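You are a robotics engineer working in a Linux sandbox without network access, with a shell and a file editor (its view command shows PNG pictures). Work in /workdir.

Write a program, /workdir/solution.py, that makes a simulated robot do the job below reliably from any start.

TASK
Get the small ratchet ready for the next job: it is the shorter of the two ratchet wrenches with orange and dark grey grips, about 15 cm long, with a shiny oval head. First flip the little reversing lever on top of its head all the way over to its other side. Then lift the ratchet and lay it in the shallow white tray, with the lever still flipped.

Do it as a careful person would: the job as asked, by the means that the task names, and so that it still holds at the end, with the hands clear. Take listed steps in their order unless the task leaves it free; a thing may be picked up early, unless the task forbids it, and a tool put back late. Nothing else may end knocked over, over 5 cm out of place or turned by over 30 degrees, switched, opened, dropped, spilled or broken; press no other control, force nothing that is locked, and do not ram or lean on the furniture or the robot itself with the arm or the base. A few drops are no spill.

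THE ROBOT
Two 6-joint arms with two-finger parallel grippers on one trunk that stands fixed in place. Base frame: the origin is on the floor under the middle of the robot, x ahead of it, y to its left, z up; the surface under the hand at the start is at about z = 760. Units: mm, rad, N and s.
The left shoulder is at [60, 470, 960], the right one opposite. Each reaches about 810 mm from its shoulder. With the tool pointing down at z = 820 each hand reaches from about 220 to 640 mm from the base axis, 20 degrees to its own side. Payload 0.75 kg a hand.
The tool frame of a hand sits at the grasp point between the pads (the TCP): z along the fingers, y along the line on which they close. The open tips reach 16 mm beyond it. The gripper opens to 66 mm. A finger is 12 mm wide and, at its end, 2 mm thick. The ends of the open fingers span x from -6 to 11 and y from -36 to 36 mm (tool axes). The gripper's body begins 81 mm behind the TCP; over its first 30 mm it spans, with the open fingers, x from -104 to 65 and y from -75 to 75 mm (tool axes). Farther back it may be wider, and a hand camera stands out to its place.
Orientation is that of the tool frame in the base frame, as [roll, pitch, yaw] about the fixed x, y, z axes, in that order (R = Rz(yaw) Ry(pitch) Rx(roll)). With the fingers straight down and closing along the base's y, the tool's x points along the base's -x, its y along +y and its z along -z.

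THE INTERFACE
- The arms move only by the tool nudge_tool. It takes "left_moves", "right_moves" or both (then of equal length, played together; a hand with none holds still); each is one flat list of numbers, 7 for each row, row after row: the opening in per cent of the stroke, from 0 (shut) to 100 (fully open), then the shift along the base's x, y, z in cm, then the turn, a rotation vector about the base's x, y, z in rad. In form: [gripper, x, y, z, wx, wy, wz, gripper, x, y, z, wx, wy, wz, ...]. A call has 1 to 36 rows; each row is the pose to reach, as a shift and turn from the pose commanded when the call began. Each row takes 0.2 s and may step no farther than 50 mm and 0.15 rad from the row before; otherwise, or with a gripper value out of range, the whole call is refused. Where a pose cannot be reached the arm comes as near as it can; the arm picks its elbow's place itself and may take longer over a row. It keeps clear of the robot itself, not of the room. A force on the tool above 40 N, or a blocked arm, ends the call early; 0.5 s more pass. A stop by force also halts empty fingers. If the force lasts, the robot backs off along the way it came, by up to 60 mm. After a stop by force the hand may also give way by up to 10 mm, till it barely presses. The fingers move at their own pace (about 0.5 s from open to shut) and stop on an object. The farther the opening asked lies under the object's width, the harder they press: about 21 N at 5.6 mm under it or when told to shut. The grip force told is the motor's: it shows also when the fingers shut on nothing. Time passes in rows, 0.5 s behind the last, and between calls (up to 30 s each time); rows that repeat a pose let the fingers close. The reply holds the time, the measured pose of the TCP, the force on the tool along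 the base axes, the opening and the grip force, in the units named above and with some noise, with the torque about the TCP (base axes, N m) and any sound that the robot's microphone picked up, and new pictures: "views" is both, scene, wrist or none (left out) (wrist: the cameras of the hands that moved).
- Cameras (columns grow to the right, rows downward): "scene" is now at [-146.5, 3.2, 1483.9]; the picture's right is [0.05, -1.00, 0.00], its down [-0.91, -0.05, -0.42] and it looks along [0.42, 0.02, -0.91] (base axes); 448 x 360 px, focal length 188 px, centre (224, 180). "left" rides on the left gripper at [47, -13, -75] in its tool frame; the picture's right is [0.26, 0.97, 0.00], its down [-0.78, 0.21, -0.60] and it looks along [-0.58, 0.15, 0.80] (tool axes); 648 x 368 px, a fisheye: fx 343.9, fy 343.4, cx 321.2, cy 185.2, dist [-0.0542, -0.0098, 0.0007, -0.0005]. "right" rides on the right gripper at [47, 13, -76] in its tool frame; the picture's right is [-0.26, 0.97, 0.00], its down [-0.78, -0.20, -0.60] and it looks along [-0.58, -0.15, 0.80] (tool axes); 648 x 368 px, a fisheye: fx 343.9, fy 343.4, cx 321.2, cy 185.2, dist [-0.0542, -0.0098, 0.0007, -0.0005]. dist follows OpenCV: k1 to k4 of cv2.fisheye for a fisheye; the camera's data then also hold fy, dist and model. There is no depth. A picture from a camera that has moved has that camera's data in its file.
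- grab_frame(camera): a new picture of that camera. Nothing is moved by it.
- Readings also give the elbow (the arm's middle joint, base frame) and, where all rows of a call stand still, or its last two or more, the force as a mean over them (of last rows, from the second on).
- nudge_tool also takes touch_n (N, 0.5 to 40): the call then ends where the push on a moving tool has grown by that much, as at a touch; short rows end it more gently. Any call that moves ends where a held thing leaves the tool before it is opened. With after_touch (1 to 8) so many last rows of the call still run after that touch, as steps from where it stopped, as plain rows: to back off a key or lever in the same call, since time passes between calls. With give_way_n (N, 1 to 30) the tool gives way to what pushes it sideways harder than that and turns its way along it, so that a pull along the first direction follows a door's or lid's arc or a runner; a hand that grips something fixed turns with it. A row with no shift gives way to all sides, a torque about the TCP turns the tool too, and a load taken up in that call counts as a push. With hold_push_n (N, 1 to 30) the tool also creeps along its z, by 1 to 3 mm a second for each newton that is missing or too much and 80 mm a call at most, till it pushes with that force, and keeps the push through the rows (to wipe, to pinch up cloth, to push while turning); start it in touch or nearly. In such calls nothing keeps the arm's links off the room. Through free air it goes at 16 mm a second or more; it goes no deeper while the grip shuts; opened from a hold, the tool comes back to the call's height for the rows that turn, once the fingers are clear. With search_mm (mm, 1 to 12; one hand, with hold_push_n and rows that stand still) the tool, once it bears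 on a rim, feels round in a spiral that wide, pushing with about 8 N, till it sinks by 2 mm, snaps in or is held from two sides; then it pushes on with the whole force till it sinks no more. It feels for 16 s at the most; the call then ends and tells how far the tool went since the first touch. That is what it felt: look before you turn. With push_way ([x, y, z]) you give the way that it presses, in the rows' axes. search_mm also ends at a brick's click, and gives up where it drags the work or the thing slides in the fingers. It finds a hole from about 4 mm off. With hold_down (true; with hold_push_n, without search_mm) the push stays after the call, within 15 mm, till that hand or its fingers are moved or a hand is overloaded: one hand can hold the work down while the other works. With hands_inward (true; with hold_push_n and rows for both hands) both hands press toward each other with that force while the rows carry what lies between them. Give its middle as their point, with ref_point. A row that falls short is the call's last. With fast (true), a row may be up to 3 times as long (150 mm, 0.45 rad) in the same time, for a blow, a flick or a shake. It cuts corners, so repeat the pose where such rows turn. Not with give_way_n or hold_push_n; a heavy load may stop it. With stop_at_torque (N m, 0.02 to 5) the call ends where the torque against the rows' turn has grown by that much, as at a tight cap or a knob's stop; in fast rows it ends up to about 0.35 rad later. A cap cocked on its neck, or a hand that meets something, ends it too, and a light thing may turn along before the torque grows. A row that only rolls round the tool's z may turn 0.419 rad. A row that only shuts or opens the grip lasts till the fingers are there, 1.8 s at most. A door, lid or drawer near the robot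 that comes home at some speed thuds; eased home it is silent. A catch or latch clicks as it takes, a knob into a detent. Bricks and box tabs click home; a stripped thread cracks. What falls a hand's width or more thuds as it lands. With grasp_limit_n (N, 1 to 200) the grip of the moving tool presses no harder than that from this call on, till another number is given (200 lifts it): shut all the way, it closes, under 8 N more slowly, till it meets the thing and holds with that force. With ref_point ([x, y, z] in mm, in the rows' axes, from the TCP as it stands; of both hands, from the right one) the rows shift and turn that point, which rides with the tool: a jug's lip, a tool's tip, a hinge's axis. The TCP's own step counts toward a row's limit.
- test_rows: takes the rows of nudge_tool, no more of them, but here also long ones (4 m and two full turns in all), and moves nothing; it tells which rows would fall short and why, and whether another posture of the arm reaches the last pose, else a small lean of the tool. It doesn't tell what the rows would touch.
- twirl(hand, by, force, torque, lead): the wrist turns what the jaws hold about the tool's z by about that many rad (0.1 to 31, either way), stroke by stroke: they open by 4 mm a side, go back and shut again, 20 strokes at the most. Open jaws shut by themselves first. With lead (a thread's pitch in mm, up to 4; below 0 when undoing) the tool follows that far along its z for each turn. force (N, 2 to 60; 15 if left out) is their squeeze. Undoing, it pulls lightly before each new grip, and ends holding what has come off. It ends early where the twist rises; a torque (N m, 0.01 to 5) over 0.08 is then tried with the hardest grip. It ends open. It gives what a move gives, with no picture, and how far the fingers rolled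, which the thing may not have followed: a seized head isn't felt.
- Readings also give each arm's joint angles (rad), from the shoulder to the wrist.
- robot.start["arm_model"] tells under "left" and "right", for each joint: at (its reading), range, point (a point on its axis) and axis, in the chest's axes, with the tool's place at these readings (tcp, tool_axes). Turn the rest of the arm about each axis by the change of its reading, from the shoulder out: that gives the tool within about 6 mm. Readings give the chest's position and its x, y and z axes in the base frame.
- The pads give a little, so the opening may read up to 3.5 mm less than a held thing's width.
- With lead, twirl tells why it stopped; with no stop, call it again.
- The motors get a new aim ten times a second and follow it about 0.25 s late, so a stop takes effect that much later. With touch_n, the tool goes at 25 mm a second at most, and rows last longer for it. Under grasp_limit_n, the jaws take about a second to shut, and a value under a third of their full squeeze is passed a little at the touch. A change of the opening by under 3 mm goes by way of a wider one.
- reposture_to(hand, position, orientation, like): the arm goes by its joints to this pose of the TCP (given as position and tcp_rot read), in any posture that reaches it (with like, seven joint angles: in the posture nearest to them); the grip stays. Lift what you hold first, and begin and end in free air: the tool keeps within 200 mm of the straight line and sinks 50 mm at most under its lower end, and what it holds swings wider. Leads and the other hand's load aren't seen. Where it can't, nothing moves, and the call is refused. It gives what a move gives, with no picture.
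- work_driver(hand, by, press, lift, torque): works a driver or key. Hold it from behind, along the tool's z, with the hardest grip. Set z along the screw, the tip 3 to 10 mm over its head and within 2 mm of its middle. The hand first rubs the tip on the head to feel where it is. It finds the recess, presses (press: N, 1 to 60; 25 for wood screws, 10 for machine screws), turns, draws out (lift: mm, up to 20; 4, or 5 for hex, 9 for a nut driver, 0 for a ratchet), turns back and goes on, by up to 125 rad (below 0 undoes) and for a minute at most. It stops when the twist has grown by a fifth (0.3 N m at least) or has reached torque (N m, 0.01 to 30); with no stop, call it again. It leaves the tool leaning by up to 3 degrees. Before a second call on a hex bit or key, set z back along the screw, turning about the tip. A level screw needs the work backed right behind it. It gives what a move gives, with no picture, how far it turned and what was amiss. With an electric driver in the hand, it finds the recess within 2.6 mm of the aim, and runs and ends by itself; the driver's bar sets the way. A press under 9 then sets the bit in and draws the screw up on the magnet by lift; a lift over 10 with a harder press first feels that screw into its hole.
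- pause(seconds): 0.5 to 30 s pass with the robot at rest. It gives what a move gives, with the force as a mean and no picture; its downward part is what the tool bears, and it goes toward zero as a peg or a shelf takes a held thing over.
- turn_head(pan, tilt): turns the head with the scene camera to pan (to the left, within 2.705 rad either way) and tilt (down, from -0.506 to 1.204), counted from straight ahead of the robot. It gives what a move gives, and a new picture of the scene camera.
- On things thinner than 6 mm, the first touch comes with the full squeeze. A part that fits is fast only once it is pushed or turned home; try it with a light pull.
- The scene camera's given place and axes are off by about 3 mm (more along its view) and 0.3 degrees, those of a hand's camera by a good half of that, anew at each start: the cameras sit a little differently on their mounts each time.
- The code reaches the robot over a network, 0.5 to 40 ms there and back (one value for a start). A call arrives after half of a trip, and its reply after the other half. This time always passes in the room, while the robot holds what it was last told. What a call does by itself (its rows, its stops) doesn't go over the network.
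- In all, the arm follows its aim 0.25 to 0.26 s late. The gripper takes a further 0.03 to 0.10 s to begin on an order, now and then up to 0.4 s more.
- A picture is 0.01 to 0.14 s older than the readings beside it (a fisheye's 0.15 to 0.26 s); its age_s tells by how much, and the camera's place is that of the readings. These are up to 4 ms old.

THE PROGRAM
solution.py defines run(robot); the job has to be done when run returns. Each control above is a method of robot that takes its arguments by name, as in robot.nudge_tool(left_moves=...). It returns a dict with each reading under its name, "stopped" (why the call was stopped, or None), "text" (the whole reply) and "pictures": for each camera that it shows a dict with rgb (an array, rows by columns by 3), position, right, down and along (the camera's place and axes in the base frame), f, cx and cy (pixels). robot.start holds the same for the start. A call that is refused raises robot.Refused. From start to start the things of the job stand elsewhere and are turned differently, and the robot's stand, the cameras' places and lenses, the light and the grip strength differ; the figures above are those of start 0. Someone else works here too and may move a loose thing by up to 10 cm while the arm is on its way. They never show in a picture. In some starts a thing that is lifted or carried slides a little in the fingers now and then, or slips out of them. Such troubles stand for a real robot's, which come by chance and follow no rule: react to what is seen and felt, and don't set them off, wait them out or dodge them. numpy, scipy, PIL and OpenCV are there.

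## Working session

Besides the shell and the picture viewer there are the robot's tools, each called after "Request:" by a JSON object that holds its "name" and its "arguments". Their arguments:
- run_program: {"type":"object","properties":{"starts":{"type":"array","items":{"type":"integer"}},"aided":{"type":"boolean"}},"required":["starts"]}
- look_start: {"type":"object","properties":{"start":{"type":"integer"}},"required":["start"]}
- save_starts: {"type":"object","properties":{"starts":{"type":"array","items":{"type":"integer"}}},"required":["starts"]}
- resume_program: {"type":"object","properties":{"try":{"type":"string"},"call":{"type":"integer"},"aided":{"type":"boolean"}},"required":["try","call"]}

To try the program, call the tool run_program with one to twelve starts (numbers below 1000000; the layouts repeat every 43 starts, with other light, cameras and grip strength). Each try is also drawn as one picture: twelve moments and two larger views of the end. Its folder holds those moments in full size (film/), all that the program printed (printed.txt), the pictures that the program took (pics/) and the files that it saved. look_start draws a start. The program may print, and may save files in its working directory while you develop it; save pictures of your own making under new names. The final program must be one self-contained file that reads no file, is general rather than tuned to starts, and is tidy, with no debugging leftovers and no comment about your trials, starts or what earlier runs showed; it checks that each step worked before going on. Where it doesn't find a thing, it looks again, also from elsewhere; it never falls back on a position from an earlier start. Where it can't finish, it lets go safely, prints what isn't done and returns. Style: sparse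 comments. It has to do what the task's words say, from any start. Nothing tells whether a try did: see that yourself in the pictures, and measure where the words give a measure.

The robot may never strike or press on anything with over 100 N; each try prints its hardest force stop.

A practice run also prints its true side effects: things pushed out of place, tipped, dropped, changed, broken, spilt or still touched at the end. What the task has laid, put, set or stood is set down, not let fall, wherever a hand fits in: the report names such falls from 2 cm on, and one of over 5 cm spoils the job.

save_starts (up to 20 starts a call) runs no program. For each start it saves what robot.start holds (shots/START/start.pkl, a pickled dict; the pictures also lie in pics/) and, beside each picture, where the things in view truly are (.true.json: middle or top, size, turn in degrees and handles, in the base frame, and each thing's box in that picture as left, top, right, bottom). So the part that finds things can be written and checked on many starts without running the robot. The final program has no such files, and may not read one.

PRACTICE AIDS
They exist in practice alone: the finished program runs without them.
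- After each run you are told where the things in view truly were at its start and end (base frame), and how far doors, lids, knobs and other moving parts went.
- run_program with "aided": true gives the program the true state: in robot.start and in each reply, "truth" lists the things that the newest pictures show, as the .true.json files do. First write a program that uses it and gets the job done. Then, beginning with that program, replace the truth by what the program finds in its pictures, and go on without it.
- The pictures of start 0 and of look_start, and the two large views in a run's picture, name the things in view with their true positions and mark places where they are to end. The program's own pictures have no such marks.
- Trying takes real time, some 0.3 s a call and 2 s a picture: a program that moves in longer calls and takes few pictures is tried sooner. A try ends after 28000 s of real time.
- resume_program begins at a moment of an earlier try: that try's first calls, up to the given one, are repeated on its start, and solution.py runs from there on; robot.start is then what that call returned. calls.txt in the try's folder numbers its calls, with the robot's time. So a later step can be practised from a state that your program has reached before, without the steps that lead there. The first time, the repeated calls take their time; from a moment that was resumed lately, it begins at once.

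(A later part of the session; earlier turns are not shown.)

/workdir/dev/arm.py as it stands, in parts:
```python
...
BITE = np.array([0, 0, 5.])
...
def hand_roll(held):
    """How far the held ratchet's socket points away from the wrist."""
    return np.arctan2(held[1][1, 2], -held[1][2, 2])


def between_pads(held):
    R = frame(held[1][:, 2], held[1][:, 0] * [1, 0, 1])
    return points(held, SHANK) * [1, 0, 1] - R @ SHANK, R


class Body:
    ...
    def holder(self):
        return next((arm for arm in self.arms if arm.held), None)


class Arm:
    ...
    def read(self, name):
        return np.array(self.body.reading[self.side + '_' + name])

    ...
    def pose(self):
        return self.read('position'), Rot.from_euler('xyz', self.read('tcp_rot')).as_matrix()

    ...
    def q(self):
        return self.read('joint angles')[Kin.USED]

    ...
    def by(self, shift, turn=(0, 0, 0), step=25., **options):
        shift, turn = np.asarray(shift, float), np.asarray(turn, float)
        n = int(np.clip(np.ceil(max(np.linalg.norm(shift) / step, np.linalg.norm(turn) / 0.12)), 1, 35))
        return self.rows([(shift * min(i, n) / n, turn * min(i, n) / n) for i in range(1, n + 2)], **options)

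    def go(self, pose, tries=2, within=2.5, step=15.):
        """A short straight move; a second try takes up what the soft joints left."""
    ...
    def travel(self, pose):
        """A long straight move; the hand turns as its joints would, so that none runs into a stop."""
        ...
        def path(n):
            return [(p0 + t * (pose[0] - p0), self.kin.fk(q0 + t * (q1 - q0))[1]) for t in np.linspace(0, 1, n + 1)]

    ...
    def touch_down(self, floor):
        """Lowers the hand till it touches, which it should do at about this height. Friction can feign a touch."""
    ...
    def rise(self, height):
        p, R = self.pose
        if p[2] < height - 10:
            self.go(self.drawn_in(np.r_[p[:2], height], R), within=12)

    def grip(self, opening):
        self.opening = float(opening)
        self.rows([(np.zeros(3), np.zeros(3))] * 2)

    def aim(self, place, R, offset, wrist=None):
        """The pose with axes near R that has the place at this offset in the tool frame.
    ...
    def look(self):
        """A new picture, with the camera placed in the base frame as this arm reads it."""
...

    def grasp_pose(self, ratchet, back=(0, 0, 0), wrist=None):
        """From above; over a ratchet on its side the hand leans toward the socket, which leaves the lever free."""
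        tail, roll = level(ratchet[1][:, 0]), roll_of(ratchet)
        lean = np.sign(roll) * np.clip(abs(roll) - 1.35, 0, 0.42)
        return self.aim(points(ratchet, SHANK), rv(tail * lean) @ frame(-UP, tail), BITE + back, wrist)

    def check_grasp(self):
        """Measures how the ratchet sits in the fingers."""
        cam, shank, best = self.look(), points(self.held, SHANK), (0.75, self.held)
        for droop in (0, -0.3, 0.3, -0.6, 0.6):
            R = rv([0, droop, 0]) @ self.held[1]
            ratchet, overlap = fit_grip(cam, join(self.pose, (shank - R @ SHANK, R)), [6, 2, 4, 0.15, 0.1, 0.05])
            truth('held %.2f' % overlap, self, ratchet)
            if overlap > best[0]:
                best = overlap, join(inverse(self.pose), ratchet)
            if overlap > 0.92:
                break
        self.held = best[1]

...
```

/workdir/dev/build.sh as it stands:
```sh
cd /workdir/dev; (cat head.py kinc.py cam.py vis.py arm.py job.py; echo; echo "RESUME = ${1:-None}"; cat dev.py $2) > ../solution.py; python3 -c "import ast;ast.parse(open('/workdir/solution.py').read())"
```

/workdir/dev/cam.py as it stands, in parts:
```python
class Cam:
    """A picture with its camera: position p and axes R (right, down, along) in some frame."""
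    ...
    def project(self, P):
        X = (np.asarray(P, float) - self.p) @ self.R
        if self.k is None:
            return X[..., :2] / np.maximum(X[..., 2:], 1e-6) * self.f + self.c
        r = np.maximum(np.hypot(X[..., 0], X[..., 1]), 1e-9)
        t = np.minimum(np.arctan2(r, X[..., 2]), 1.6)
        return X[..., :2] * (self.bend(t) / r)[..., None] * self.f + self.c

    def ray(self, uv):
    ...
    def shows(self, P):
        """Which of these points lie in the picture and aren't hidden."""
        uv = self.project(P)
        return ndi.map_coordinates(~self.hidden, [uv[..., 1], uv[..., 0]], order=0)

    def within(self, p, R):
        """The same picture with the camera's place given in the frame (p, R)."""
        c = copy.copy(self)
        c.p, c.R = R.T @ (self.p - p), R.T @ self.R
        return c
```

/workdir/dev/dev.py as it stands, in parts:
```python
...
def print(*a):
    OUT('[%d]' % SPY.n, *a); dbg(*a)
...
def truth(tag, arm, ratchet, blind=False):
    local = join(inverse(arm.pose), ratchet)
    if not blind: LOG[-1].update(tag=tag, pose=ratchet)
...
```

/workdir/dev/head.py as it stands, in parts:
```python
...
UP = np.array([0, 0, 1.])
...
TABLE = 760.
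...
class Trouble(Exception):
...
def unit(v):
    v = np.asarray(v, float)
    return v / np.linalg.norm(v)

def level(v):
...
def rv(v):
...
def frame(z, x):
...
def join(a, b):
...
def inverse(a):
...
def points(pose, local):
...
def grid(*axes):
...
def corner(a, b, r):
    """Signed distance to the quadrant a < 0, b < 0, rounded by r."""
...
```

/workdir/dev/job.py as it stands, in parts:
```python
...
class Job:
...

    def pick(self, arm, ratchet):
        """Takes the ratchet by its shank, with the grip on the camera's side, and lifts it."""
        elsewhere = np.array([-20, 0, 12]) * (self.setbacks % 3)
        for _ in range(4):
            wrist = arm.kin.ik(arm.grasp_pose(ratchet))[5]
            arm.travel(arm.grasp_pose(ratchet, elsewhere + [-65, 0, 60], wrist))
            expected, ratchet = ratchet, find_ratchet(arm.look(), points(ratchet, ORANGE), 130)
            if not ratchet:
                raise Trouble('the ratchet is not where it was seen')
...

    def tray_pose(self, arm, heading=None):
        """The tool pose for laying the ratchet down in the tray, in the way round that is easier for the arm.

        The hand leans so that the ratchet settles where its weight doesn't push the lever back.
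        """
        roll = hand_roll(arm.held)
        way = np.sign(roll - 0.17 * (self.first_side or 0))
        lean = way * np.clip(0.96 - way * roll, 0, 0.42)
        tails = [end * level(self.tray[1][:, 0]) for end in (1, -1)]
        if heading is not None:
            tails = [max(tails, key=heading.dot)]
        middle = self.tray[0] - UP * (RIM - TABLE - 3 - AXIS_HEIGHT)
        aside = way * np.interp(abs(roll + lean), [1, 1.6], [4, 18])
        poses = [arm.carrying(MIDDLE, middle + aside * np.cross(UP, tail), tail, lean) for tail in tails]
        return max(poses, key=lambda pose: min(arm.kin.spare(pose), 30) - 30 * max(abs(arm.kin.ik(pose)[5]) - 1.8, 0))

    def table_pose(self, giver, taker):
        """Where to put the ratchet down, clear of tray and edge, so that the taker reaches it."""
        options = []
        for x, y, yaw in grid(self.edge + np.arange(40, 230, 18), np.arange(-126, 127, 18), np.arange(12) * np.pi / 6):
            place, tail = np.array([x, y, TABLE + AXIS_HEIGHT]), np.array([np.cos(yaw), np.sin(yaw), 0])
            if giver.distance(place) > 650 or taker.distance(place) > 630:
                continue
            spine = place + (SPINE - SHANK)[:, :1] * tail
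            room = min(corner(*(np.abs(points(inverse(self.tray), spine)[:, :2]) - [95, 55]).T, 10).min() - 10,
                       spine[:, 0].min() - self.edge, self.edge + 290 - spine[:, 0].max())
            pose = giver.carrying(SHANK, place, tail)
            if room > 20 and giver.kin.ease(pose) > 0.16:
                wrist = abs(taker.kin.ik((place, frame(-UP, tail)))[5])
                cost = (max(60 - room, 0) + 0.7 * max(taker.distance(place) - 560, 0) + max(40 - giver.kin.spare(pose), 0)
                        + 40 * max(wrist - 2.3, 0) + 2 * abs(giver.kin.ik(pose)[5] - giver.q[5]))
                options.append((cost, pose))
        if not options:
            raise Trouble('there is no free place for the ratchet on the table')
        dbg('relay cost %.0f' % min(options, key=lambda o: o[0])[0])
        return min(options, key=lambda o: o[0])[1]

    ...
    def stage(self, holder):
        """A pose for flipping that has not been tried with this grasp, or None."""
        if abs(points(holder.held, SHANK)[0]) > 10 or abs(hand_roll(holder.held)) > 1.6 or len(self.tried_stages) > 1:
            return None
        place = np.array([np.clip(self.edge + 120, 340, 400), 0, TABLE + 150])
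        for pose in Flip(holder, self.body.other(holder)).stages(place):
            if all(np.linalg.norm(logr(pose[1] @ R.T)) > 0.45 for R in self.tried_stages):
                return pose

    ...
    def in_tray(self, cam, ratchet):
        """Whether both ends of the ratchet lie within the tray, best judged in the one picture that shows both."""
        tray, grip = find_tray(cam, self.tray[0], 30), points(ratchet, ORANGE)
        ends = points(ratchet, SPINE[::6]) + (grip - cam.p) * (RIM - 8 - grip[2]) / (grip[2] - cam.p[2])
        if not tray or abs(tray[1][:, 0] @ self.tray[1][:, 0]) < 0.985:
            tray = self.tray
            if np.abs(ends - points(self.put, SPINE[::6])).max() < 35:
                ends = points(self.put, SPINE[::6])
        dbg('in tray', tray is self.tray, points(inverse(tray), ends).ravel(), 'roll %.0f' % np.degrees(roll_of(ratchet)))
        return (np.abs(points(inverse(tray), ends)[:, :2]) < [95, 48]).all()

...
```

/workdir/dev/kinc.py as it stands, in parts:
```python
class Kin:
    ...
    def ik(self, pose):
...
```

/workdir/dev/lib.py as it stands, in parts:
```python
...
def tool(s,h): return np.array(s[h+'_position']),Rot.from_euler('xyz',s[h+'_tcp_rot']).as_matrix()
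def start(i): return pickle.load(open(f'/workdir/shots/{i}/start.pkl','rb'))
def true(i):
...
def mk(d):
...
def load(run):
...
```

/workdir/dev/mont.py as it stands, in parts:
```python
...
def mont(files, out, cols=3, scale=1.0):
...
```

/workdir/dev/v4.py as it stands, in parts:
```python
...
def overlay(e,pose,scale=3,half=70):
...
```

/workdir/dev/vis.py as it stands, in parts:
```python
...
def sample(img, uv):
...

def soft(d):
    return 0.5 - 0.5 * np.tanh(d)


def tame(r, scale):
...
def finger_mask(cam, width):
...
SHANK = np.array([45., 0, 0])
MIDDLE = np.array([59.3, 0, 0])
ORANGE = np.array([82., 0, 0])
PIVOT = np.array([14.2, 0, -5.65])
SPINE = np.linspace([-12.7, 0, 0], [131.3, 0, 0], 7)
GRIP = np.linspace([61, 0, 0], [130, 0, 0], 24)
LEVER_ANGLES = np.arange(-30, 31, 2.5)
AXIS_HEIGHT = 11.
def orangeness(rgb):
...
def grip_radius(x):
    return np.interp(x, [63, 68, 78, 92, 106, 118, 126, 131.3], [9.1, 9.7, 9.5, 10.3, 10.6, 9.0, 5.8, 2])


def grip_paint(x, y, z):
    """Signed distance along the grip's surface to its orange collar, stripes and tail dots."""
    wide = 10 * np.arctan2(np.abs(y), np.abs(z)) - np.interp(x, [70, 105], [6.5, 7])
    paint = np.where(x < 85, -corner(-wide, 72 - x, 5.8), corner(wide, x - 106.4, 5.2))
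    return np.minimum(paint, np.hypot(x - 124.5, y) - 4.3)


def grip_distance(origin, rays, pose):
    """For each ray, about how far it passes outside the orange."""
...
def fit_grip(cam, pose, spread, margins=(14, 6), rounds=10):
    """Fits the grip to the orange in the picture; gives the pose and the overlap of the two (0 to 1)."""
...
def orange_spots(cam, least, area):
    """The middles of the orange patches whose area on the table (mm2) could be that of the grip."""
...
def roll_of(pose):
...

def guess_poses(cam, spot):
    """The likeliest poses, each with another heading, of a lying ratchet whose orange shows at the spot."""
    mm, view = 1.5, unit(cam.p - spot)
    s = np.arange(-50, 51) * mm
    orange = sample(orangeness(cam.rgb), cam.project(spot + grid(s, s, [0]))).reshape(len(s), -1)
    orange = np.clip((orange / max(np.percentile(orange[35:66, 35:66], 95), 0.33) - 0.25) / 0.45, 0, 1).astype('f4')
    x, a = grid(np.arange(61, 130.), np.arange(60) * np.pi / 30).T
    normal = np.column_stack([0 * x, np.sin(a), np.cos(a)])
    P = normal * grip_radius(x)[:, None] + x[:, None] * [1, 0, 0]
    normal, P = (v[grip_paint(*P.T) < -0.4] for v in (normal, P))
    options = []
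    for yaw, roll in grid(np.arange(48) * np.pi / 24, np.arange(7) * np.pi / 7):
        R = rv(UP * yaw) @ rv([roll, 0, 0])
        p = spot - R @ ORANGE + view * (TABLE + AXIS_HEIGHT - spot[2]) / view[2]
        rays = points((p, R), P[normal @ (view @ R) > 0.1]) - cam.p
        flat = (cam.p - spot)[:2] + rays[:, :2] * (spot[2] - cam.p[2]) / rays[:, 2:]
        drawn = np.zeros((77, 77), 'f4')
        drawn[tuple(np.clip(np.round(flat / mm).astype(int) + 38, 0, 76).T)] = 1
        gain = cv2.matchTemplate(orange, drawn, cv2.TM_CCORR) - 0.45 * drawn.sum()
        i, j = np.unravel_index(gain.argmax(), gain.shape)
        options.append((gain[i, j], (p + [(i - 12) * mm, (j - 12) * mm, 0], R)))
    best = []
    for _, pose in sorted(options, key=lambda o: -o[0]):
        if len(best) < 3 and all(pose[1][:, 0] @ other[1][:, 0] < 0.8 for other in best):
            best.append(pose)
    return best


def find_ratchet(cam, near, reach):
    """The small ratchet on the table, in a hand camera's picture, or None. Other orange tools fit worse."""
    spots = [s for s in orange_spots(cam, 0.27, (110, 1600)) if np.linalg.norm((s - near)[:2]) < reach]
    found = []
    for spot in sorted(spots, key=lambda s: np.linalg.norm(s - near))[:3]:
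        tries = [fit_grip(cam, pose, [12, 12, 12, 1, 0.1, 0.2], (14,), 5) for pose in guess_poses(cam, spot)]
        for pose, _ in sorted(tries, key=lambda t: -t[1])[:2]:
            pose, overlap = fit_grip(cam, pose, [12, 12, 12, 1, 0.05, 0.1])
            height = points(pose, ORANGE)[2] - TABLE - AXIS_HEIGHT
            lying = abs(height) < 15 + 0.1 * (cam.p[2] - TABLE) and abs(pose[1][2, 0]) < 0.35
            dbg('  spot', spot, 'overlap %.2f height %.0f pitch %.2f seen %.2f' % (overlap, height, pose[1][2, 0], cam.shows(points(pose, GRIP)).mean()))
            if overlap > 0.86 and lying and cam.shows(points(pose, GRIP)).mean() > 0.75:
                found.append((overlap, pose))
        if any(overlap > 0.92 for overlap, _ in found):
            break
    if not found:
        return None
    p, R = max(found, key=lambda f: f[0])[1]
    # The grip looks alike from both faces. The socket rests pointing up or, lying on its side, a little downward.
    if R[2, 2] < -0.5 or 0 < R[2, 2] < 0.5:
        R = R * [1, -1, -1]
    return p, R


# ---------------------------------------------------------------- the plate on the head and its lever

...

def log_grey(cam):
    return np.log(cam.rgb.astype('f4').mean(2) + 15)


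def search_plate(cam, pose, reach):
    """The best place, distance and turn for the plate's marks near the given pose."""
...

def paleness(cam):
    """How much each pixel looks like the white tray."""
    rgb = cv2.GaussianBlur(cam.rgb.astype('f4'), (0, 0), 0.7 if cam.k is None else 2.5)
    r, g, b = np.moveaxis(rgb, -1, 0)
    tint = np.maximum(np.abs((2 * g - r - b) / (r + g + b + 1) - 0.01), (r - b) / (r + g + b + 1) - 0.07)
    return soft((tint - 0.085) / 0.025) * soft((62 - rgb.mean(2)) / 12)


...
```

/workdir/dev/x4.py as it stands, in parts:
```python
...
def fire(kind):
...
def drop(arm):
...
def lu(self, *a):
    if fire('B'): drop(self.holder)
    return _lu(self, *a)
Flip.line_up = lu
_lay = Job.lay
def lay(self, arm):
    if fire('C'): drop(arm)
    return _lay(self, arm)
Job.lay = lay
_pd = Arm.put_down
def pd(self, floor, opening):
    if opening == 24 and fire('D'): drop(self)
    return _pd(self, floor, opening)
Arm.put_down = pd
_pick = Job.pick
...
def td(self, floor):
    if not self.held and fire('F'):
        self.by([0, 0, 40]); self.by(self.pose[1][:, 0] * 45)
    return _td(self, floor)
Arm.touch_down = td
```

View /workdir/tmp/m.png

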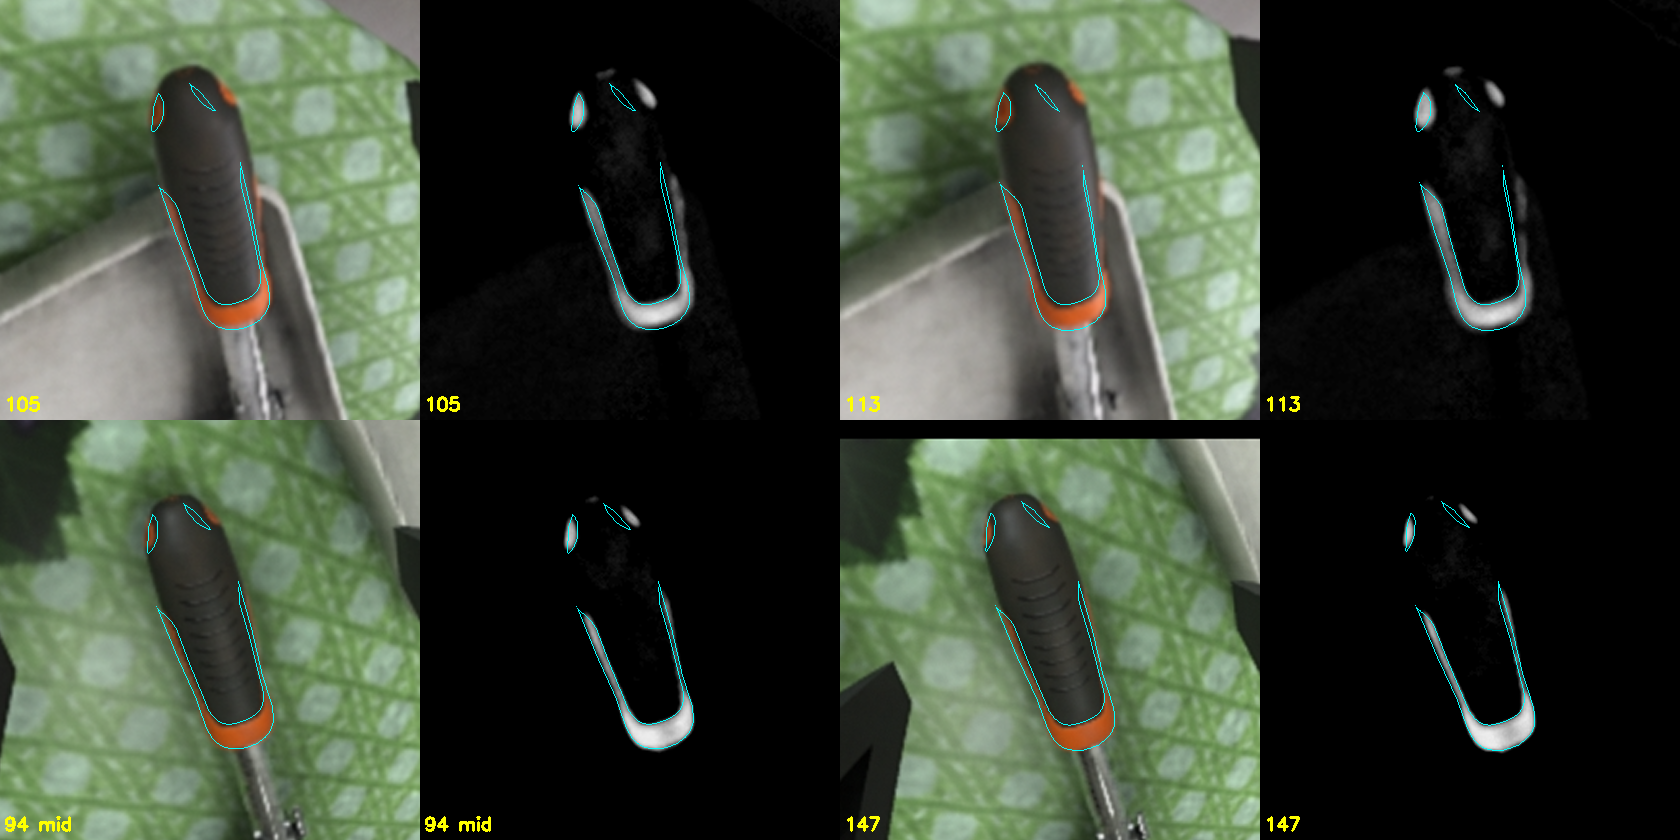

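```bash
cd /workdir/dev; cat > t26.py <<'E'
exec(open('v4.py').read().split("if __name__")[0])
from scipy.optimize import least_squares
S=pickle.load(open('../tmp/side.pkl','rb'))
V=[dict(cam=mk(s['cam']),pose=s['pose'],n=s['n'],side=1) for s in S if s['tag']=='mid']
for e in load('029_start91'):
    if e['n'] in (105,113):
        c=e['cam']; sp=min(orange_spots(c,.27,(50,1600)),key=lambda s:np.linalg.norm(s-[325,-180,777]))
        tries = [fit_grip(c, pose, [12, 12, 12, 1, 0.1, 0.2], (14,), 5) for pose in guess_poses(c, sp)]
        V.append(dict(cam=c,pose=max(tries,key=lambda t:t[1])[0],n=e['n'],side=1))
D=[d for d in pickle.load(open('../tmp/views2.pkl','rb')) if d['tag']=='mid' and abs(d['pose'][1][2,2])>.5][::4]
V+=[dict(cam=mk(d['cam']),pose=d['pose'],n=d['n'],side=0) for d in D]
th=np.array([10.6,9.0,5.8,2,124.5,4.3,6.5,7,106.4]); th0=th.copy()
def grip_radius(x): return np.interp(x, [63, 68, 78, 92, 106, 118, 126, 131.3], [9.1, 9.7, 9.5, 10.3, *th[:4]])
def grip_paint(x, y, z):
    wide = 10 * np.arctan2(np.abs(y), np.abs(z)) - np.interp(x, [70, 105], th[6:8])
    paint = np.where(x < 85, -corner(-wide, 72 - x, 5.8), corner(wide, x - th[8], 5.2))
    return np.minimum(paint, np.hypot(x - th[4], y) - th[5])
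def refit():
    for v in V: v['pose'],v['ov']=fit_grip(v['cam'],v['pose'],[12,12,12,1,.1,.2],(6,),8)
    print(th,'side',np.array([v['ov'] for v in V if v['side']]),'up %.3f'%np.mean([v['ov'] for v in V if not v['side']]),flush=True)
refit(); P0=[v['pose'] for v in V]
th[:4]=[10.6,10,7.6,3]
for it in range(7):
    refit()
    W=[]
    for v in V:
        c=v['cam']; box=c.project(points(v['pose'],grid([50,80,105,135],[-14,14],[-14,14])))
        lo,hi=(np.clip(b,0,[648,368]).astype(int) for b in (box.min(0),box.max(0)))
        uv=grid(np.arange(lo[0],hi[0]),np.arange(lo[1],hi[1])); uv=uv[~c.hidden[uv[:,1],uv[:,0]]]; rays=c.ray(uv)
        near=np.abs(grip_distance(c.p,rays,v['pose']))<3; seen=orangeness(c.rgb)[uv[near,1],uv[near,0]]
        seen=np.clip((seen/max(np.percentile(seen,95),.33)-.25)/.45,0,1)
        W.append((c,rays[near],seen,v['pose'],np.linalg.norm(points(v['pose'],ORANGE)-c.p)/c.f[0]))
    def res(t):
        th[:]=t
        return np.concatenate([tame(soft(grip_distance(c.p,r,p)/px)-s,.4) for c,r,s,p,px in W]+[(t-th0)*.1])
    th[:]=least_squares(res,th.copy(),diff_step=None,x_scale=1,max_nfev=4,jac=lambda t:np.array([(res(t+e*.1)-res(t-e*.1))/.2 for e in np.eye(len(t))]).T).x
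refit()
for v,p in zip(V,P0): print(v['n'],v['side'],points(v['pose'],SHANK)-points(p,SHANK),'pitch %.2f->%.2f roll %.0f->%.0f'%(p[1][2,0],v['pose'][1][2,0],np.degrees(roll_of(p)),np.degrees(roll_of(v['pose']))))
mont([overlay(dict(cam=v['cam'],n=v['n']),v['pose'],half=50) for v in V[0:2]+V[5:9]+V[9:11]],'../tmp/m.png',4)
E
time python3 t26.py
```

```text
[ 10.6   9.    5.8   2.  124.5   4.3   6.5   7.  106.4] side [0.93 0.87 0.9  0.87 0.85 0.9  0.95 0.77 0.85] up 0.978
[ 10.6  10.    7.6   3.  124.5   4.3   6.5   7.  106.4] side [0.93 0.93 0.95 0.92 0.94 0.95 0.96 0.73 0.82] up 0.978
[ 10.74   9.89   7.34   4.35 124.86   4.18   6.48   6.81 106.27] side [0.95 0.93 0.95 0.95 0.95 0.96 0.96 0.78 0.82] up 0.981
[ 10.8    9.86   7.27   4.87 124.94   4.17   6.37   6.71 106.28] side [0.94 0.93 0.95 0.96 0.94 0.95 0.95 0.92 0.85] up 0.982
[ 10.85   9.93   7.26   5.16 124.96   4.18   6.29   6.62 106.32] side [0.93 0.95 0.95 0.96 0.96 0.96 0.94 0.92 0.85] up 0.984
[ 10.88   9.97   7.22   5.36 124.97   4.18   6.23   6.57 106.35] side [0.93 0.95 0.96 0.95 0.97 0.96 0.96 0.92 0.85] up 0.985
[ 10.91   9.96   7.2    5.46 124.97   4.17   6.19   6.52 106.37] side [0.94 0.94 0.95 0.95 0.98 0.96 0.95 0.94 0.85] up 0.985
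[ 10.93  10.12   7.16   5.55 124.97   4.16   6.16   6.5  106.38] side [0.93 0.94 0.97 0.95 0.96 0.96 0.96 0.93 0.85] up 0.984
[ 10.95  10.19   7.14   5.61 124.98   4.16   6.13   6.47 106.39] side [0.93 0.95 0.97 0.95 0.96 0.96 0.96 0.93 0.85] up 0.984
176 1 [-2.52 -0.25 -2.45] pitch -0.05->-0.10 roll -101->-101
94 1 [-0.56 -0.05 -0.6 ] pitch -0.07->-0.06 roll -100->-101
122 1 [-0.65 -1.43 -1.74] pitch -0.09->-0.09 roll -100->-100
157 1 [-0.87 -4.13 -3.37] pitch -0.01->-0.06 roll -101->-101
185 1 [-1.02 -3.9  -2.94] pitch -0.05->-0.08 roll -100->-100
34 1 [-0.86 -0.62 -1.54] pitch -0.08->-0.08 roll -94->-94
58 1 [ 0.6   1.22 -1.05] pitch -0.11->-0.12 roll 93->93
105 1 [ -5.87 -10.53   7.17] pitch -0.07->0.13 roll 80->76
113 1 [-1.63 -3.47  1.67] pitch -0.08->-0.01 roll 81->80
7 0 [ 0.12 -0.93  0.89] pitch -0.02->-0.00 roll -28->-26
18 0 [ 2.61 -0.45  5.59] pitch 0.02->-0.05 roll -25->-23
113 0 [ 0.57 -0.04  0.05] pitch -0.03->-0.02 roll -37->-36
16 0 [-0.19  0.52  0.27] pitch 0.01->-0.02 roll -31->-27
15 0 [-0.08 -0.35  0.59] pitch -0.04->-0.03 roll -29->-28
40 0 [0.37 0.55 0.02] pitch -0.04->-0.04 roll -26->-23
15 0 [-0.44  0.52  0.49] pitch -0.03->-0.01 roll -23->-22
37 0 [ 0.71 -0.17 -0.73] pitch -0.03->-0.03 roll -31->-29
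15 0 [ 0.59 -0.53  0.31] pitch -0.03->-0.01 roll -31->-30
39 0 [ 0.18 -0.33  0.97] pitch -0.02->-0.02 roll -28->-25
15 0 [0.21 0.8  0.66] pitch -0.02->-0.00 roll -25->-23
37 0 [ 0.6   0.13 -0.24] pitch -0.03->-0.03 roll -28->-26
15 0 [ 0.46  0.72 -0.18] pitch -0.01->-0.05 roll -28->-25
40 0 [ 0.38 -0.36  0.34] pitch -0.04->-0.04 roll -30->-28
40 0 [ 0.47 -1.24 -0.98] pitch -0.00->0.00 roll -47->-46
26 0 [ 1.94 -0.26  1.68] pitch 0.02->0.05 roll -26->-25
real	1m11.187s
user	1m14.299s
sys	0m0.816s
```

View /workdir/tmp/m.png

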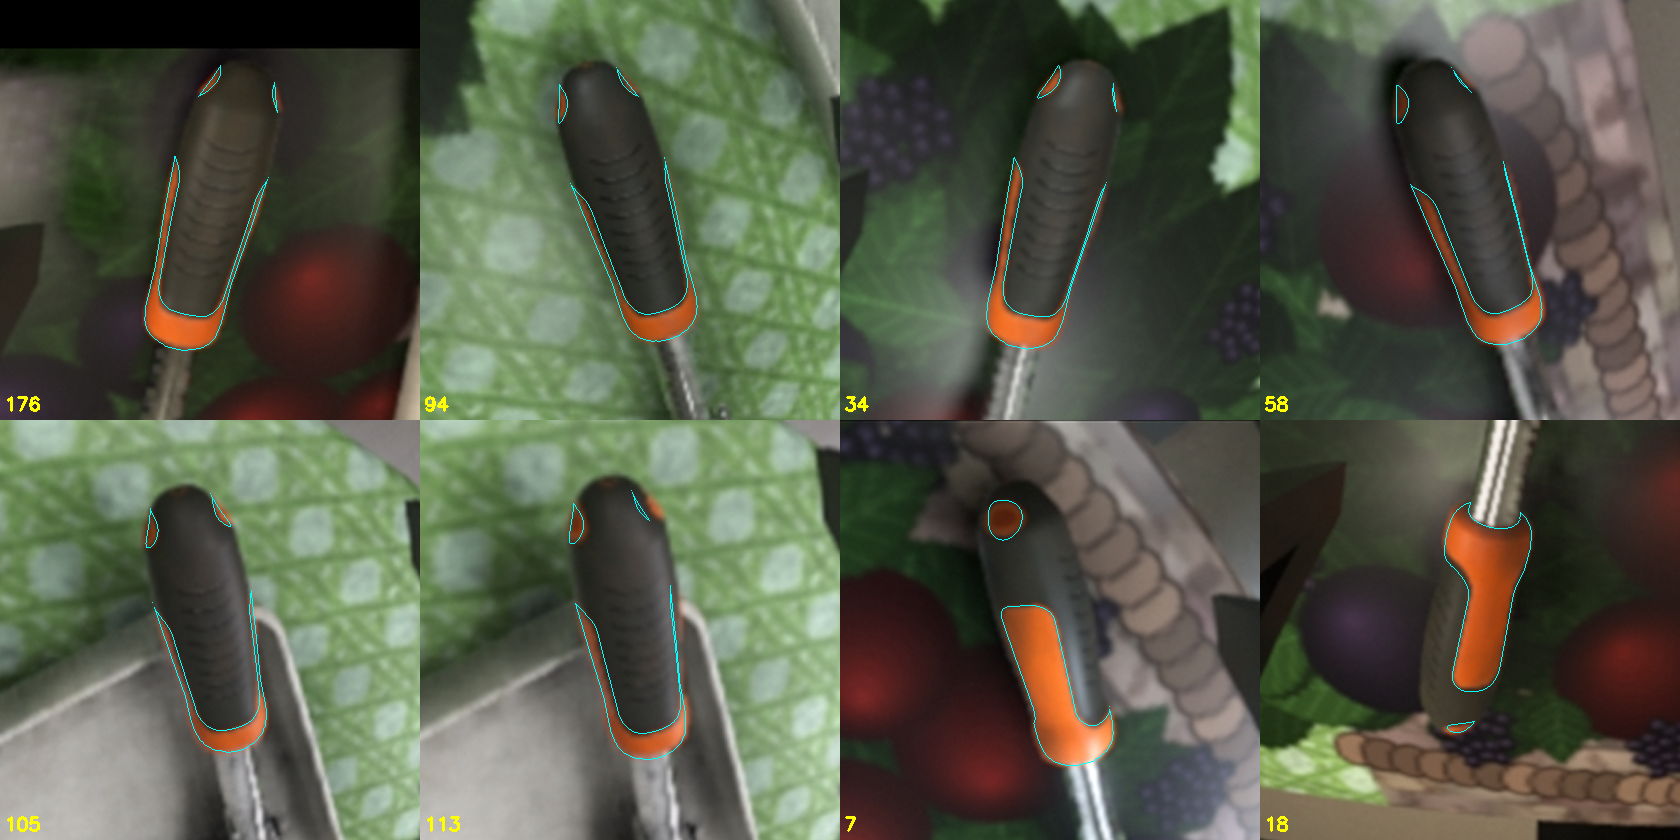

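```bash
cd /workdir/dev; python3 - <<'E'
s=open('vis.py').read()
s=s.replace("[9.1, 9.7, 9.5, 10.3, 10.6, 9.0, 5.8, 2]","[9.1, 9.7, 9.5, 10.3, 10.8, 10, 7.3, 5.2]")
s=s.replace("[70, 105], [6.5, 7])","[70, 105], [6.3, 6.6])").replace("np.hypot(x - 124.5, y) - 4.3","np.hypot(x - 124.9, y) - 4.2")
s=s.replace("(110, 1600)","(80, 1600)")
s=s.replace("""def log_grey(cam):
    return np.log(cam.rgb.astype('f4').mean(2) + 15)


""","")
s=s.replace("""def soft(d):""","""def log_grey(cam):
    return np.log(cam.rgb.astype('f4').mean(2) + 15)


def soft(d):""")
s=s.replace("""def find_ratchet(cam, near, reach):""","""def socket_contrast(cam, pose):
    \"\"\"How sharply the picture varies where this pose has the socket.\"\"\"
    uv = cam.project(points(pose, grid(np.arange(-9, 10), [0], np.arange(13, 34))))
    return np.abs(np.diff(sample(log_grey(cam), uv).reshape(19, -1), axis=0)).mean()


def find_ratchet(cam, near, reach):""")
old=s[s.index("    # The grip looks alike from both faces."):s.index("# ---------------------------------------------------------------- the plate on")]
s=s.replace(old,"""    # The grip looks alike from both faces. The socket rests pointing up or to a side.
    return max([(p, R), (p, R * [1, -1, -1])], key=lambda f: f[1][2, 2] if abs(R[2, 2]) > 0.5 else socket_contrast(cam, f))


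""")
s=s.replace("""SPINE = np.linspace([-12.7, 0, 0], [131.3, 0, 0], 7)
""","""SPINE = np.linspace([-12.7, 0, 0], [131.3, 0, 0], 7)
ENDS = np.array([SPINE[0], SPINE[-1], [0, 0, 38]])
""")
s=s.replace("""def paleness(cam):""","""def rim_distance(tray, P):
    \"\"\"How far these points lie outside the tray's rim, seen from above.\"\"\"
    return corner(*(np.abs(points(inverse(tray), P)[..., :2]) - [95, 55]).T, 10)


def paleness(cam):""")
open('vis.py','w').write(s)

s=open('arm.py').read()
old=s[s.index("    def grasp_pose("):s.index("    def check_grasp(")]
s=s.replace(old,'''    def grasp_pose(self, ratchet, most_lean, back=(0, 0, 0), wrist=None):
        """From above; over a ratchet on its side the hand leans toward the socket, which leaves the lever free."""
        tail, roll = level(ratchet[1][:, 0]), roll_of(ratchet)
        lean = np.sign(roll) * np.clip(abs(roll) - 1.35, 0, most_lean)
        return self.aim(points(ratchet, SHANK), rv(tail * lean) @ frame(-UP, tail), BITE + back, wrist)

''')
open('arm.py','w').write(s)

s=open('job.py').read()
old=s[s.index("    def pick(self"):s.index("    def tray_pose(")]
s=s.replace(old,'''    def close_in(self, arm, ratchet):
        """Comes down to the ratchet look by look, each setback by another way; gives its pose and the hand's for the grasp."""
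        aside, lean = np.array([-20, 0, 12]) * (self.setbacks % 3), (0.42, 0.42, 0.1)[self.setbacks % 3]
        for _ in range(4):
            wrist = arm.kin.ik(arm.grasp_pose(ratchet, lean))[5]
            arm.travel(arm.grasp_pose(ratchet, lean, aside + [-65, 0, 60], wrist))
            expected, ratchet = ratchet, find_ratchet(arm.look(), points(ratchet, ORANGE), 130)
            if not ratchet:
                raise Trouble('the ratchet is not where it was seen')
            truth('mid', arm, ratchet)
            if np.abs(points(ratchet, ENDS) - points(expected, ENDS)).max() < 30:
                break
        else:
            raise Trouble('the views of the ratchet disagree')
        by_wall = abs(rim_distance(self.tray, points(ratchet, SHANK))) < 28
        arm.opening, wrist = 20. if by_wall else 26. if on_side(ratchet) else 34., arm.q[5]
        arm.go(arm.grasp_pose(ratchet, lean, aside / 2 + [-20, 0, 30], wrist))
        ratchet, overlap = fit_grip(arm.look(), ratchet, [5, 5, 4, 0.05, 0.02, 0.03])
        truth('near %.2f' % overlap, arm, ratchet)
        if overlap < 0.84:
            raise Trouble('the ratchet is not where it was seen')
        return ratchet, arm.grasp_pose(ratchet, lean, wrist=wrist)

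    def pick(self, arm, ratchet):
        """Takes the ratchet by its shank, with the grip on the camera's side, and lifts it."""
        ratchet, (p, R) = self.close_in(arm, ratchet)
        self.flipped, self.laid, self.put, self.tried_stages = False, False, None, []
        above = p + 14 * UP
        for _ in range(3):
            arm.go((above, R))
            arm.touch_down(p[2])
            miss = (p - arm.pose[0]) * [1, 1, 0]
            dbg('miss', miss @ R)
            if (np.abs(miss @ R[:, :2]) < [4.5, max(arm.opening / 2 - 10, 3)]).all():
                break
            above = above + miss / 2
        if on_side(ratchet):
            arm.grip(15)
            arm.touch_down(p[2])
        arm.grip(0)
        dbg('width', arm.width)
        if not 7 < arm.width < 14:
            raise Trouble('the fingers missed the shank')
        arm.held = between_pads(join(inverse(arm.pose), ratchet))
        arm.rise(TABLE + 75)
        arm.check_grasp()

''')
s=s.replace("""            room = min(corner(*(np.abs(points(inverse(self.tray), spine)[:, :2]) - [95, 55]).T, 10).min() - 10,
                       spine[:, 0].min() - self.edge, self.edge + 290 - spine[:, 0].max())""","""            ahead = spine[:, 0] - self.edge
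            room = min(rim_distance(self.tray, spine).min() - 10, ahead.min(), 290 - ahead.max())""")
s=s.replace("""        if abs(points(holder.held, SHANK)[0]) > 10 or abs(hand_roll(holder.held)) > 1.6 or len(self.tried_stages) > 1:
""","""        along, _, out = points(holder.held, SHANK)
        if abs(along) > 10 or out > 13 or abs(hand_roll(holder.held)) > 1.6 or len(self.tried_stages) > 1:
""")
s=s.replace("SPINE[::6]","ENDS[:2]")
open('job.py','w').write(s)
s=open('vis.py').read()
s=s.replace("""def guess_poses(cam, spot):""","""def on_side(pose):
    return abs(roll_of(pose)) > 1.3


def guess_poses(cam, spot):""")
open('vis.py','w').write(s)
E
cat > t27.py <<'E'
exec(open('lib.py').read())
dbg=print
for run,ns,near in (('029_start91',(32,56,58,103,105,111,113,119,121),None),('029_start89',(91,94,144,147),[287,-81,777]),('024_start68',(16,),[449,166,777])):
  for e in load(run):
    if e['n'] in ns:
        nr=near or ([425,140,777] if e['n']<40 else [300,15,777] if e['n']<70 else [325,-180,777])
        f=find_ratchet(e['cam'],np.array(nr,float),130)
        print(run,e['n'],f and (points(f,SHANK),'roll %.0f'%np.degrees(roll_of(f))))
E
python3 t27.py
```

```text
  spot [423.46 137.09 777.  ] overlap 0.99 height 3 pitch -0.15 seen 1.00
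  spot [423.46 137.09 777.  ] overlap 0.56 height -12 pitch -0.13 seen 1.00
029_start91 32 (array([407.29, 111.42, 778.95]), 'roll -93')
  spot [298.64  16.07 777.  ] overlap 0.96 height -3 pitch -0.13 seen 1.00
  spot [298.64  16.07 777.  ] overlap 0.73 height -3 pitch -0.13 seen 1.00
029_start91 56 (array([299.06,  39.56, 772.83]), 'roll -99')
  spot [305.12  11.61 777.  ] overlap 0.97 height 0 pitch -0.08 seen 1.00
  spot [305.12  11.61 777.  ] overlap 0.72 height -5 pitch -0.34 seen 1.00
029_start91 58 (array([301.84,  41.09, 774.5 ]), 'roll -88')
  spot [ 324.89 -173.15  777.  ] overlap 0.95 height 6 pitch 0.03 seen 1.00
  spot [ 324.89 -173.15  777.  ] overlap 0.62 height -4 pitch -0.12 seen 1.00
029_start91 103 (array([ 338.86, -159.61,  776.52]), 'roll -109')
  spot [ 335.38 -166.15  777.  ] overlap 0.79 height 10 pitch 0.01 seen 1.00
  spot [ 335.38 -166.15  777.  ] overlap 0.49 height -3 pitch 0.03 seen 1.00
029_start91 105 None
  spot [ 314.93 -184.27  777.  ] overlap 0.97 height 3 pitch 0.01 seen 1.00
  spot [ 314.93 -184.27  777.  ] overlap 0.58 height -15 pitch 0.04 seen 1.00
029_start91 111 (array([ 340.68, -163.15,  773.31]), 'roll -108')
  spot [ 336.59 -163.85  777.  ] overlap 0.84 height 5 pitch -0.04 seen 1.00
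  spot [ 336.59 -163.85  777.  ] overlap 0.62 height -6 pitch -0.32 seen 1.00
029_start91 113 None
  spot [ 316.55 -179.05  777.  ] overlap 0.98 height 2 pitch -0.01 seen 1.00
  spot [ 316.55 -179.05  777.  ] overlap 0.62 height -4 pitch 0.04 seen 1.00
029_start91 119 (array([ 340.55, -159.24,  773.1 ]), 'roll -112')
  spot [ 334.6  -166.99  777.  ] overlap 0.80 height 14 pitch 0.00 seen 1.00
  spot [ 334.6  -166.99  777.  ] overlap 0.53 height -10 pitch -0.22 seen 1.00
029_start91 121 None
  spot [298.38 -87.19 777.  ] overlap 0.98 height -8 pitch -0.07 seen 1.00
  spot [298.38 -87.19 777.  ] overlap 0.68 height -12 pitch -0.19 seen 1.00
029_start89 91 (array([ 286.26, -108.34,  765.68]), 'roll -103')
  spot [286.5  -81.19 777.  ] overlap 0.96 height -1 pitch -0.02 seen 1.00
  spot [286.5  -81.19 777.  ] overlap 0.69 height -13 pitch -0.33 seen 1.00
029_start89 94 (array([ 279.73, -103.57,  770.81]), 'roll -101')
  spot [292.16 -90.86 777.  ] overlap 0.96 height -19 pitch -0.01 seen 1.00
  spot [292.16 -90.86 777.  ] overlap 0.72 height -9 pitch -0.22 seen 1.00
029_start89 144 (array([ 289.81, -105.61,  751.72]), 'roll -101')
  spot [287.48 -81.26 777.  ] overlap 0.94 height 0 pitch -0.02 seen 1.00
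  spot [287.48 -81.26 777.  ] overlap 0.66 height -13 pitch -0.24 seen 1.00
029_start89 147 (array([ 280.55, -103.06,  771.89]), 'roll -102')
  spot [453.85 168.44 777.  ] overlap 0.97 height -5 pitch 0.03 seen 1.00
  spot [453.85 168.44 777.  ] overlap 0.81 height -26 pitch -0.03 seen 1.00
024_start68 16 (array([414.29, 180.86, 764.86]), 'roll -25')
```

```bash
cd /workdir/dev; python3 - <<'E'
s=open('vis.py').read()
old=s[s.index("def find_ratchet("):s.index("    # The grip looks alike from both faces.")]
s=s.replace(old,'''def propped(cam, pose, pitch):
    """A pose that looks much the same from the camera, but has one end raised as by the tray's rim."""
    grip, R = points(pose, ORANGE), rv(np.cross(pose[1][:, 0], UP) * pitch) @ pose[1]
    return grip + 12 * unit(cam.p - grip) - R @ ORANGE, R


def ratchet_fits(cam, near, reach):
    """Yields (overlap, pose) for fits of a lying ratchet to the orange spots near this place, the likeliest first."""
    spots = [s for s in orange_spots(cam, 0.27, (80, 1600)) if np.linalg.norm((s - near)[:2]) < reach]
    for spot in sorted(spots, key=lambda s: np.linalg.norm(s - near))[:3]:
        tries = [fit_grip(cam, pose, [12, 12, 12, 1, 0.1, 0.2], (14,), 5) for pose in guess_poses(cam, spot)]
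        guesses = [pose for pose, _ in sorted(tries, key=lambda t: -t[1])[:2]]
        for guess in guesses + [propped(cam, guesses[0], pitch) for pitch in (0.22, -0.22)]:
            pose, overlap = fit_grip(cam, guess, [12, 12, 12, 1, 0.05, 0.1])
            height = points(pose, ORANGE)[2] - TABLE - AXIS_HEIGHT
            lying = abs(height - 3) < 18 + 0.1 * (cam.p[2] - TABLE) and abs(pose[1][2, 0]) < 0.4
            dbg('  spot', spot, 'overlap %.2f height %.0f pitch %.2f seen %.2f' % (overlap, height, pose[1][2, 0], cam.shows(points(pose, GRIP)).mean()))
            if lying and cam.shows(points(pose, GRIP)).mean() > 0.75:
                yield overlap, pose


def find_ratchet(cam, near, reach):
    """The small ratchet on the table, in a hand camera's picture, or None. Other orange tools fit worse."""
    best, found = 0.86, None
    for overlap, pose in ratchet_fits(cam, near, reach):
        if overlap > best:
            best, found = overlap, pose
        if best > 0.94:
            break
    if not found:
        return None
    p, R = found
''')
open('vis.py','w').write(s)
E
python3 t27.py | grep -v "overlap 0.[0-6]"; cat > t28.py <<'E'
exec(open('lib.py').read())
import os
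# false tools: the best overlap that the big ratchet or the spinner gets
S=[]
for i in sorted(int(d) for d in os.listdir('/workdir/shots')):
    s=start(i)
    for h in ('left','right'):
        T=json.load(open(f'/workdir/shots/{i}/pics/000_{h}.true.json'))['things']
        c=Cam(s['pictures'][h]); c.hidden=finger_mask(c.within(*tool(s,h)),66)
        for x in T:
            if x['name'] in ('big ratchet','spinner handle') and np.linalg.norm(np.array(x['centre'])-c.p)<380: S.append((i,h,c,x))
print(len(S)); R=[]
for i,h,c,x in S[:70]:
    f=list(ratchet_fits(c,np.array(x['centre']),100)); r,_=true(i)
    f=[(o,p) for o,p in f if np.linalg.norm(points(p,MIDDLE)[:2]-r['centre'][:2])>70]
    if f: R.append((round(max(o for o,_ in f),2),i,h,x['name'],int(np.linalg.norm(np.array(x['centre'])-c.p))))
print(len(R)); print(*sorted(R)[::-1][:12],sep='\n')
E
time python3 t28.py
```

```text
  spot [423.46 137.09 777.  ] overlap 0.99 height 3 pitch -0.15 seen 1.00
029_start91 32 (array([407.29, 111.42, 778.95]), 'roll -93')
  spot [298.64  16.07 777.  ] overlap 0.96 height -3 pitch -0.13 seen 1.00
029_start91 56 (array([299.06,  39.56, 772.83]), 'roll -99')
  spot [305.12  11.61 777.  ] overlap 0.97 height 0 pitch -0.08 seen 1.00
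029_start91 58 (array([301.84,  41.09, 774.5 ]), 'roll -88')
  spot [ 324.89 -173.15  777.  ] overlap 0.95 height 6 pitch 0.03 seen 1.00
029_start91 103 (array([ 338.86, -159.61,  776.52]), 'roll -109')
  spot [ 335.38 -166.15  777.  ] overlap 0.79 height 10 pitch 0.01 seen 1.00
  spot [ 335.38 -166.15  777.  ] overlap 0.93 height 19 pitch 0.15 seen 1.00
  spot [ 335.38 -166.15  777.  ] overlap 0.76 height 8 pitch -0.05 seen 1.00
029_start91 105 (array([ 342.59, -163.98,  784.92]), 'roll -104')
  spot [ 314.93 -184.27  777.  ] overlap 0.97 height 3 pitch 0.01 seen 1.00
029_start91 111 (array([ 340.68, -163.15,  773.31]), 'roll -108')
  spot [ 336.59 -163.85  777.  ] overlap 0.84 height 5 pitch -0.04 seen 1.00
  spot [ 336.59 -163.85  777.  ] overlap 0.90 height 17 pitch 0.11 seen 1.00
  spot [ 336.59 -163.85  777.  ] overlap 0.72 height 8 pitch -0.16 seen 1.00
029_start91 113 (array([ 344.21, -161.02,  783.87]), 'roll -103')
  spot [ 316.55 -179.05  777.  ] overlap 0.98 height 2 pitch -0.01 seen 1.00
029_start91 119 (array([ 340.55, -159.24,  773.1 ]), 'roll -112')
  spot [ 334.6  -166.99  777.  ] overlap 0.80 height 14 pitch 0.00 seen 1.00
  spot [ 334.6  -166.99  777.  ] overlap 0.96 height 20 pitch 0.12 seen 1.00
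029_start91 121 (array([ 342.93, -164.41,  786.12]), 'roll -105')
  spot [298.38 -87.19 777.  ] overlap 0.98 height -8 pitch -0.07 seen 1.00
029_start89 91 (array([ 286.26, -108.34,  765.68]), 'roll -103')
  spot [286.5  -81.19 777.  ] overlap 0.96 height -1 pitch -0.02 seen 1.00
029_start89 94 (array([ 279.73, -103.57,  770.81]), 'roll -101')
  spot [292.16 -90.86 777.  ] overlap 0.96 height -19 pitch -0.01 seen 1.00
029_start89 144 (array([ 289.81, -105.61,  751.72]), 'roll -101')
  spot [287.48 -81.26 777.  ] overlap 0.94 height 0 pitch -0.02 seen 1.00
029_start89 147 (array([ 280.55, -103.06,  771.89]), 'roll -102')
  spot [453.85 168.44 777.  ] overlap 0.97 height -5 pitch 0.03 seen 1.00
024_start68 16 (array([414.29, 180.86, 764.86]), 'roll -25')
9
8
(np.float64(0.77), 500047, 'left', 'spinner handle', 321)
(np.float64(0.77), 500029, 'left', 'spinner handle', 374)
(np.float64(0.76), 27, 'left', 'spinner handle', 357)
(np.float64(0.76), 15, 'left', 'spinner handle', 350)
(np.float64(0.76), 0, 'left', 'spinner handle', 340)
(np.float64(0.75), 9, 'left', 'spinner handle', 358)
(np.float64(0.74), 38, 'left', 'spinner handle', 372)
(np.float64(0.62), 15, 'left', 'big ratchet', 371)
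real	0m33.090s
user	0m32.342s
sys	0m0.311s
```

```bash
cd /workdir/dev; cat > t29.py <<'E'
exec(open('lib.py').read())
import os
R=[]; T=[]
real=orange_spots
for run in sorted(os.listdir('/workdir/runs')):
    if not os.path.exists(f'/workdir/runs/{run}/log.pkl') or not '023'<run<'029': continue
    L=load(run); k=[i for i,e in enumerate(L) if e.get('tag')=='mid']
    if not k: continue
    at=points(L[k[0]]['pose'],ORANGE)
    for e in L[k[0]-1:k[0]+1]:
        c=e['cam']; orange_spots=real
        f=find_ratchet(c,at,130)
        T.append(f and fit_grip(c,f,[1,1,1,.01,.01,.01],(6,),1)[1] or 0)
        if not f or (f[1][:,0]@L[k[0]]['pose'][1][:,0]<.98) or abs(roll_of(f)-roll_of(L[k[0]]['pose']))>.3: print('differs',run,e['n'],f and np.degrees(roll_of(f)))
        for s in real(c,.27,(80,1600)):
            if np.linalg.norm((s-at)[:2])>70 and np.linalg.norm(s-c.p)<380:
                orange_spots=lambda *a: [s]
                f=list(ratchet_fits(c,s,10))
                if f: R.append((round(float(max(o for o,_ in f)),2),run,e['n'],s.round().tolist(),int(np.linalg.norm(s-c.p))))
print(len(T),np.percentile(T,[0,5,25,50])); print(len(R)); print(*sorted(R)[::-1][:12],sep='\n')
E
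time python3 t29.py
```

```text
70 [0.95 0.96 0.97 0.98]
24
(0.83, '028_start77', 13, [622.0, 285.0, 777.0], 364)
(0.82, '028_start80', 13, [626.0, 242.0, 777.0], 354)
(0.77, '023_start54', 13, [496.0, 379.0, 777.0], 359)
(0.77, '023_start50', 13, [467.0, 309.0, 777.0], 375)
(0.76, '028_start80', 15, [628.0, 251.0, 777.0], 260)
(0.76, '028_start75', 15, [500.0, 201.0, 777.0], 335)
(0.76, '024_start69', 13, [560.0, 226.0, 777.0], 369)
(0.76, '023_start53', 13, [557.0, 337.0, 777.0], 360)
(0.76, '023_start48', 13, [560.0, 330.0, 777.0], 360)
(0.75, '024_start67', 13, [577.0, 246.0, 777.0], 351)
(0.75, '023_start58', 13, [504.0, 327.0, 777.0], 342)
(0.75, '023_start57', 15, [510.0, 301.0, 777.0], 335)
real	1m47.083s
user	1m46.100s
sys	0m0.352s
```

```bash
cd /workdir/dev; sed -i 's/best, found = 0.86, None/best, found = 0.88, None/' vis.py; python3 - <<'E'
s=open('x4.py').read()
s=s.replace("""    if fire('B'): drop(self.holder)
""","")
s=s.replace("""    if opening == 24 and fire('D'): drop(self)
""","""    if opening == 24 and fire('D'): drop(self)
    if opening != 24 and fire('B'): drop(self)
""")
s=s.replace("""    if not self.held and fire('F'):
        self.by([0, 0, 40]); self.by(self.pose[1][:, 0] * 45)
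""","")
s=s.replace("""def lay(self, arm):
    if fire('C'): drop(arm)
""","""def lay(self, arm):
    if fire('C'): drop(arm)
    if fire('F'):
        p, R = self.tray_pose(arm); arm.travel(arm.aim(p + [25, 20, 100], R, np.zeros(3))); drop(arm)
""")
open('x4.py','w').write(s)
E
sh build.sh None x4.py
```

```text
(no output)
```

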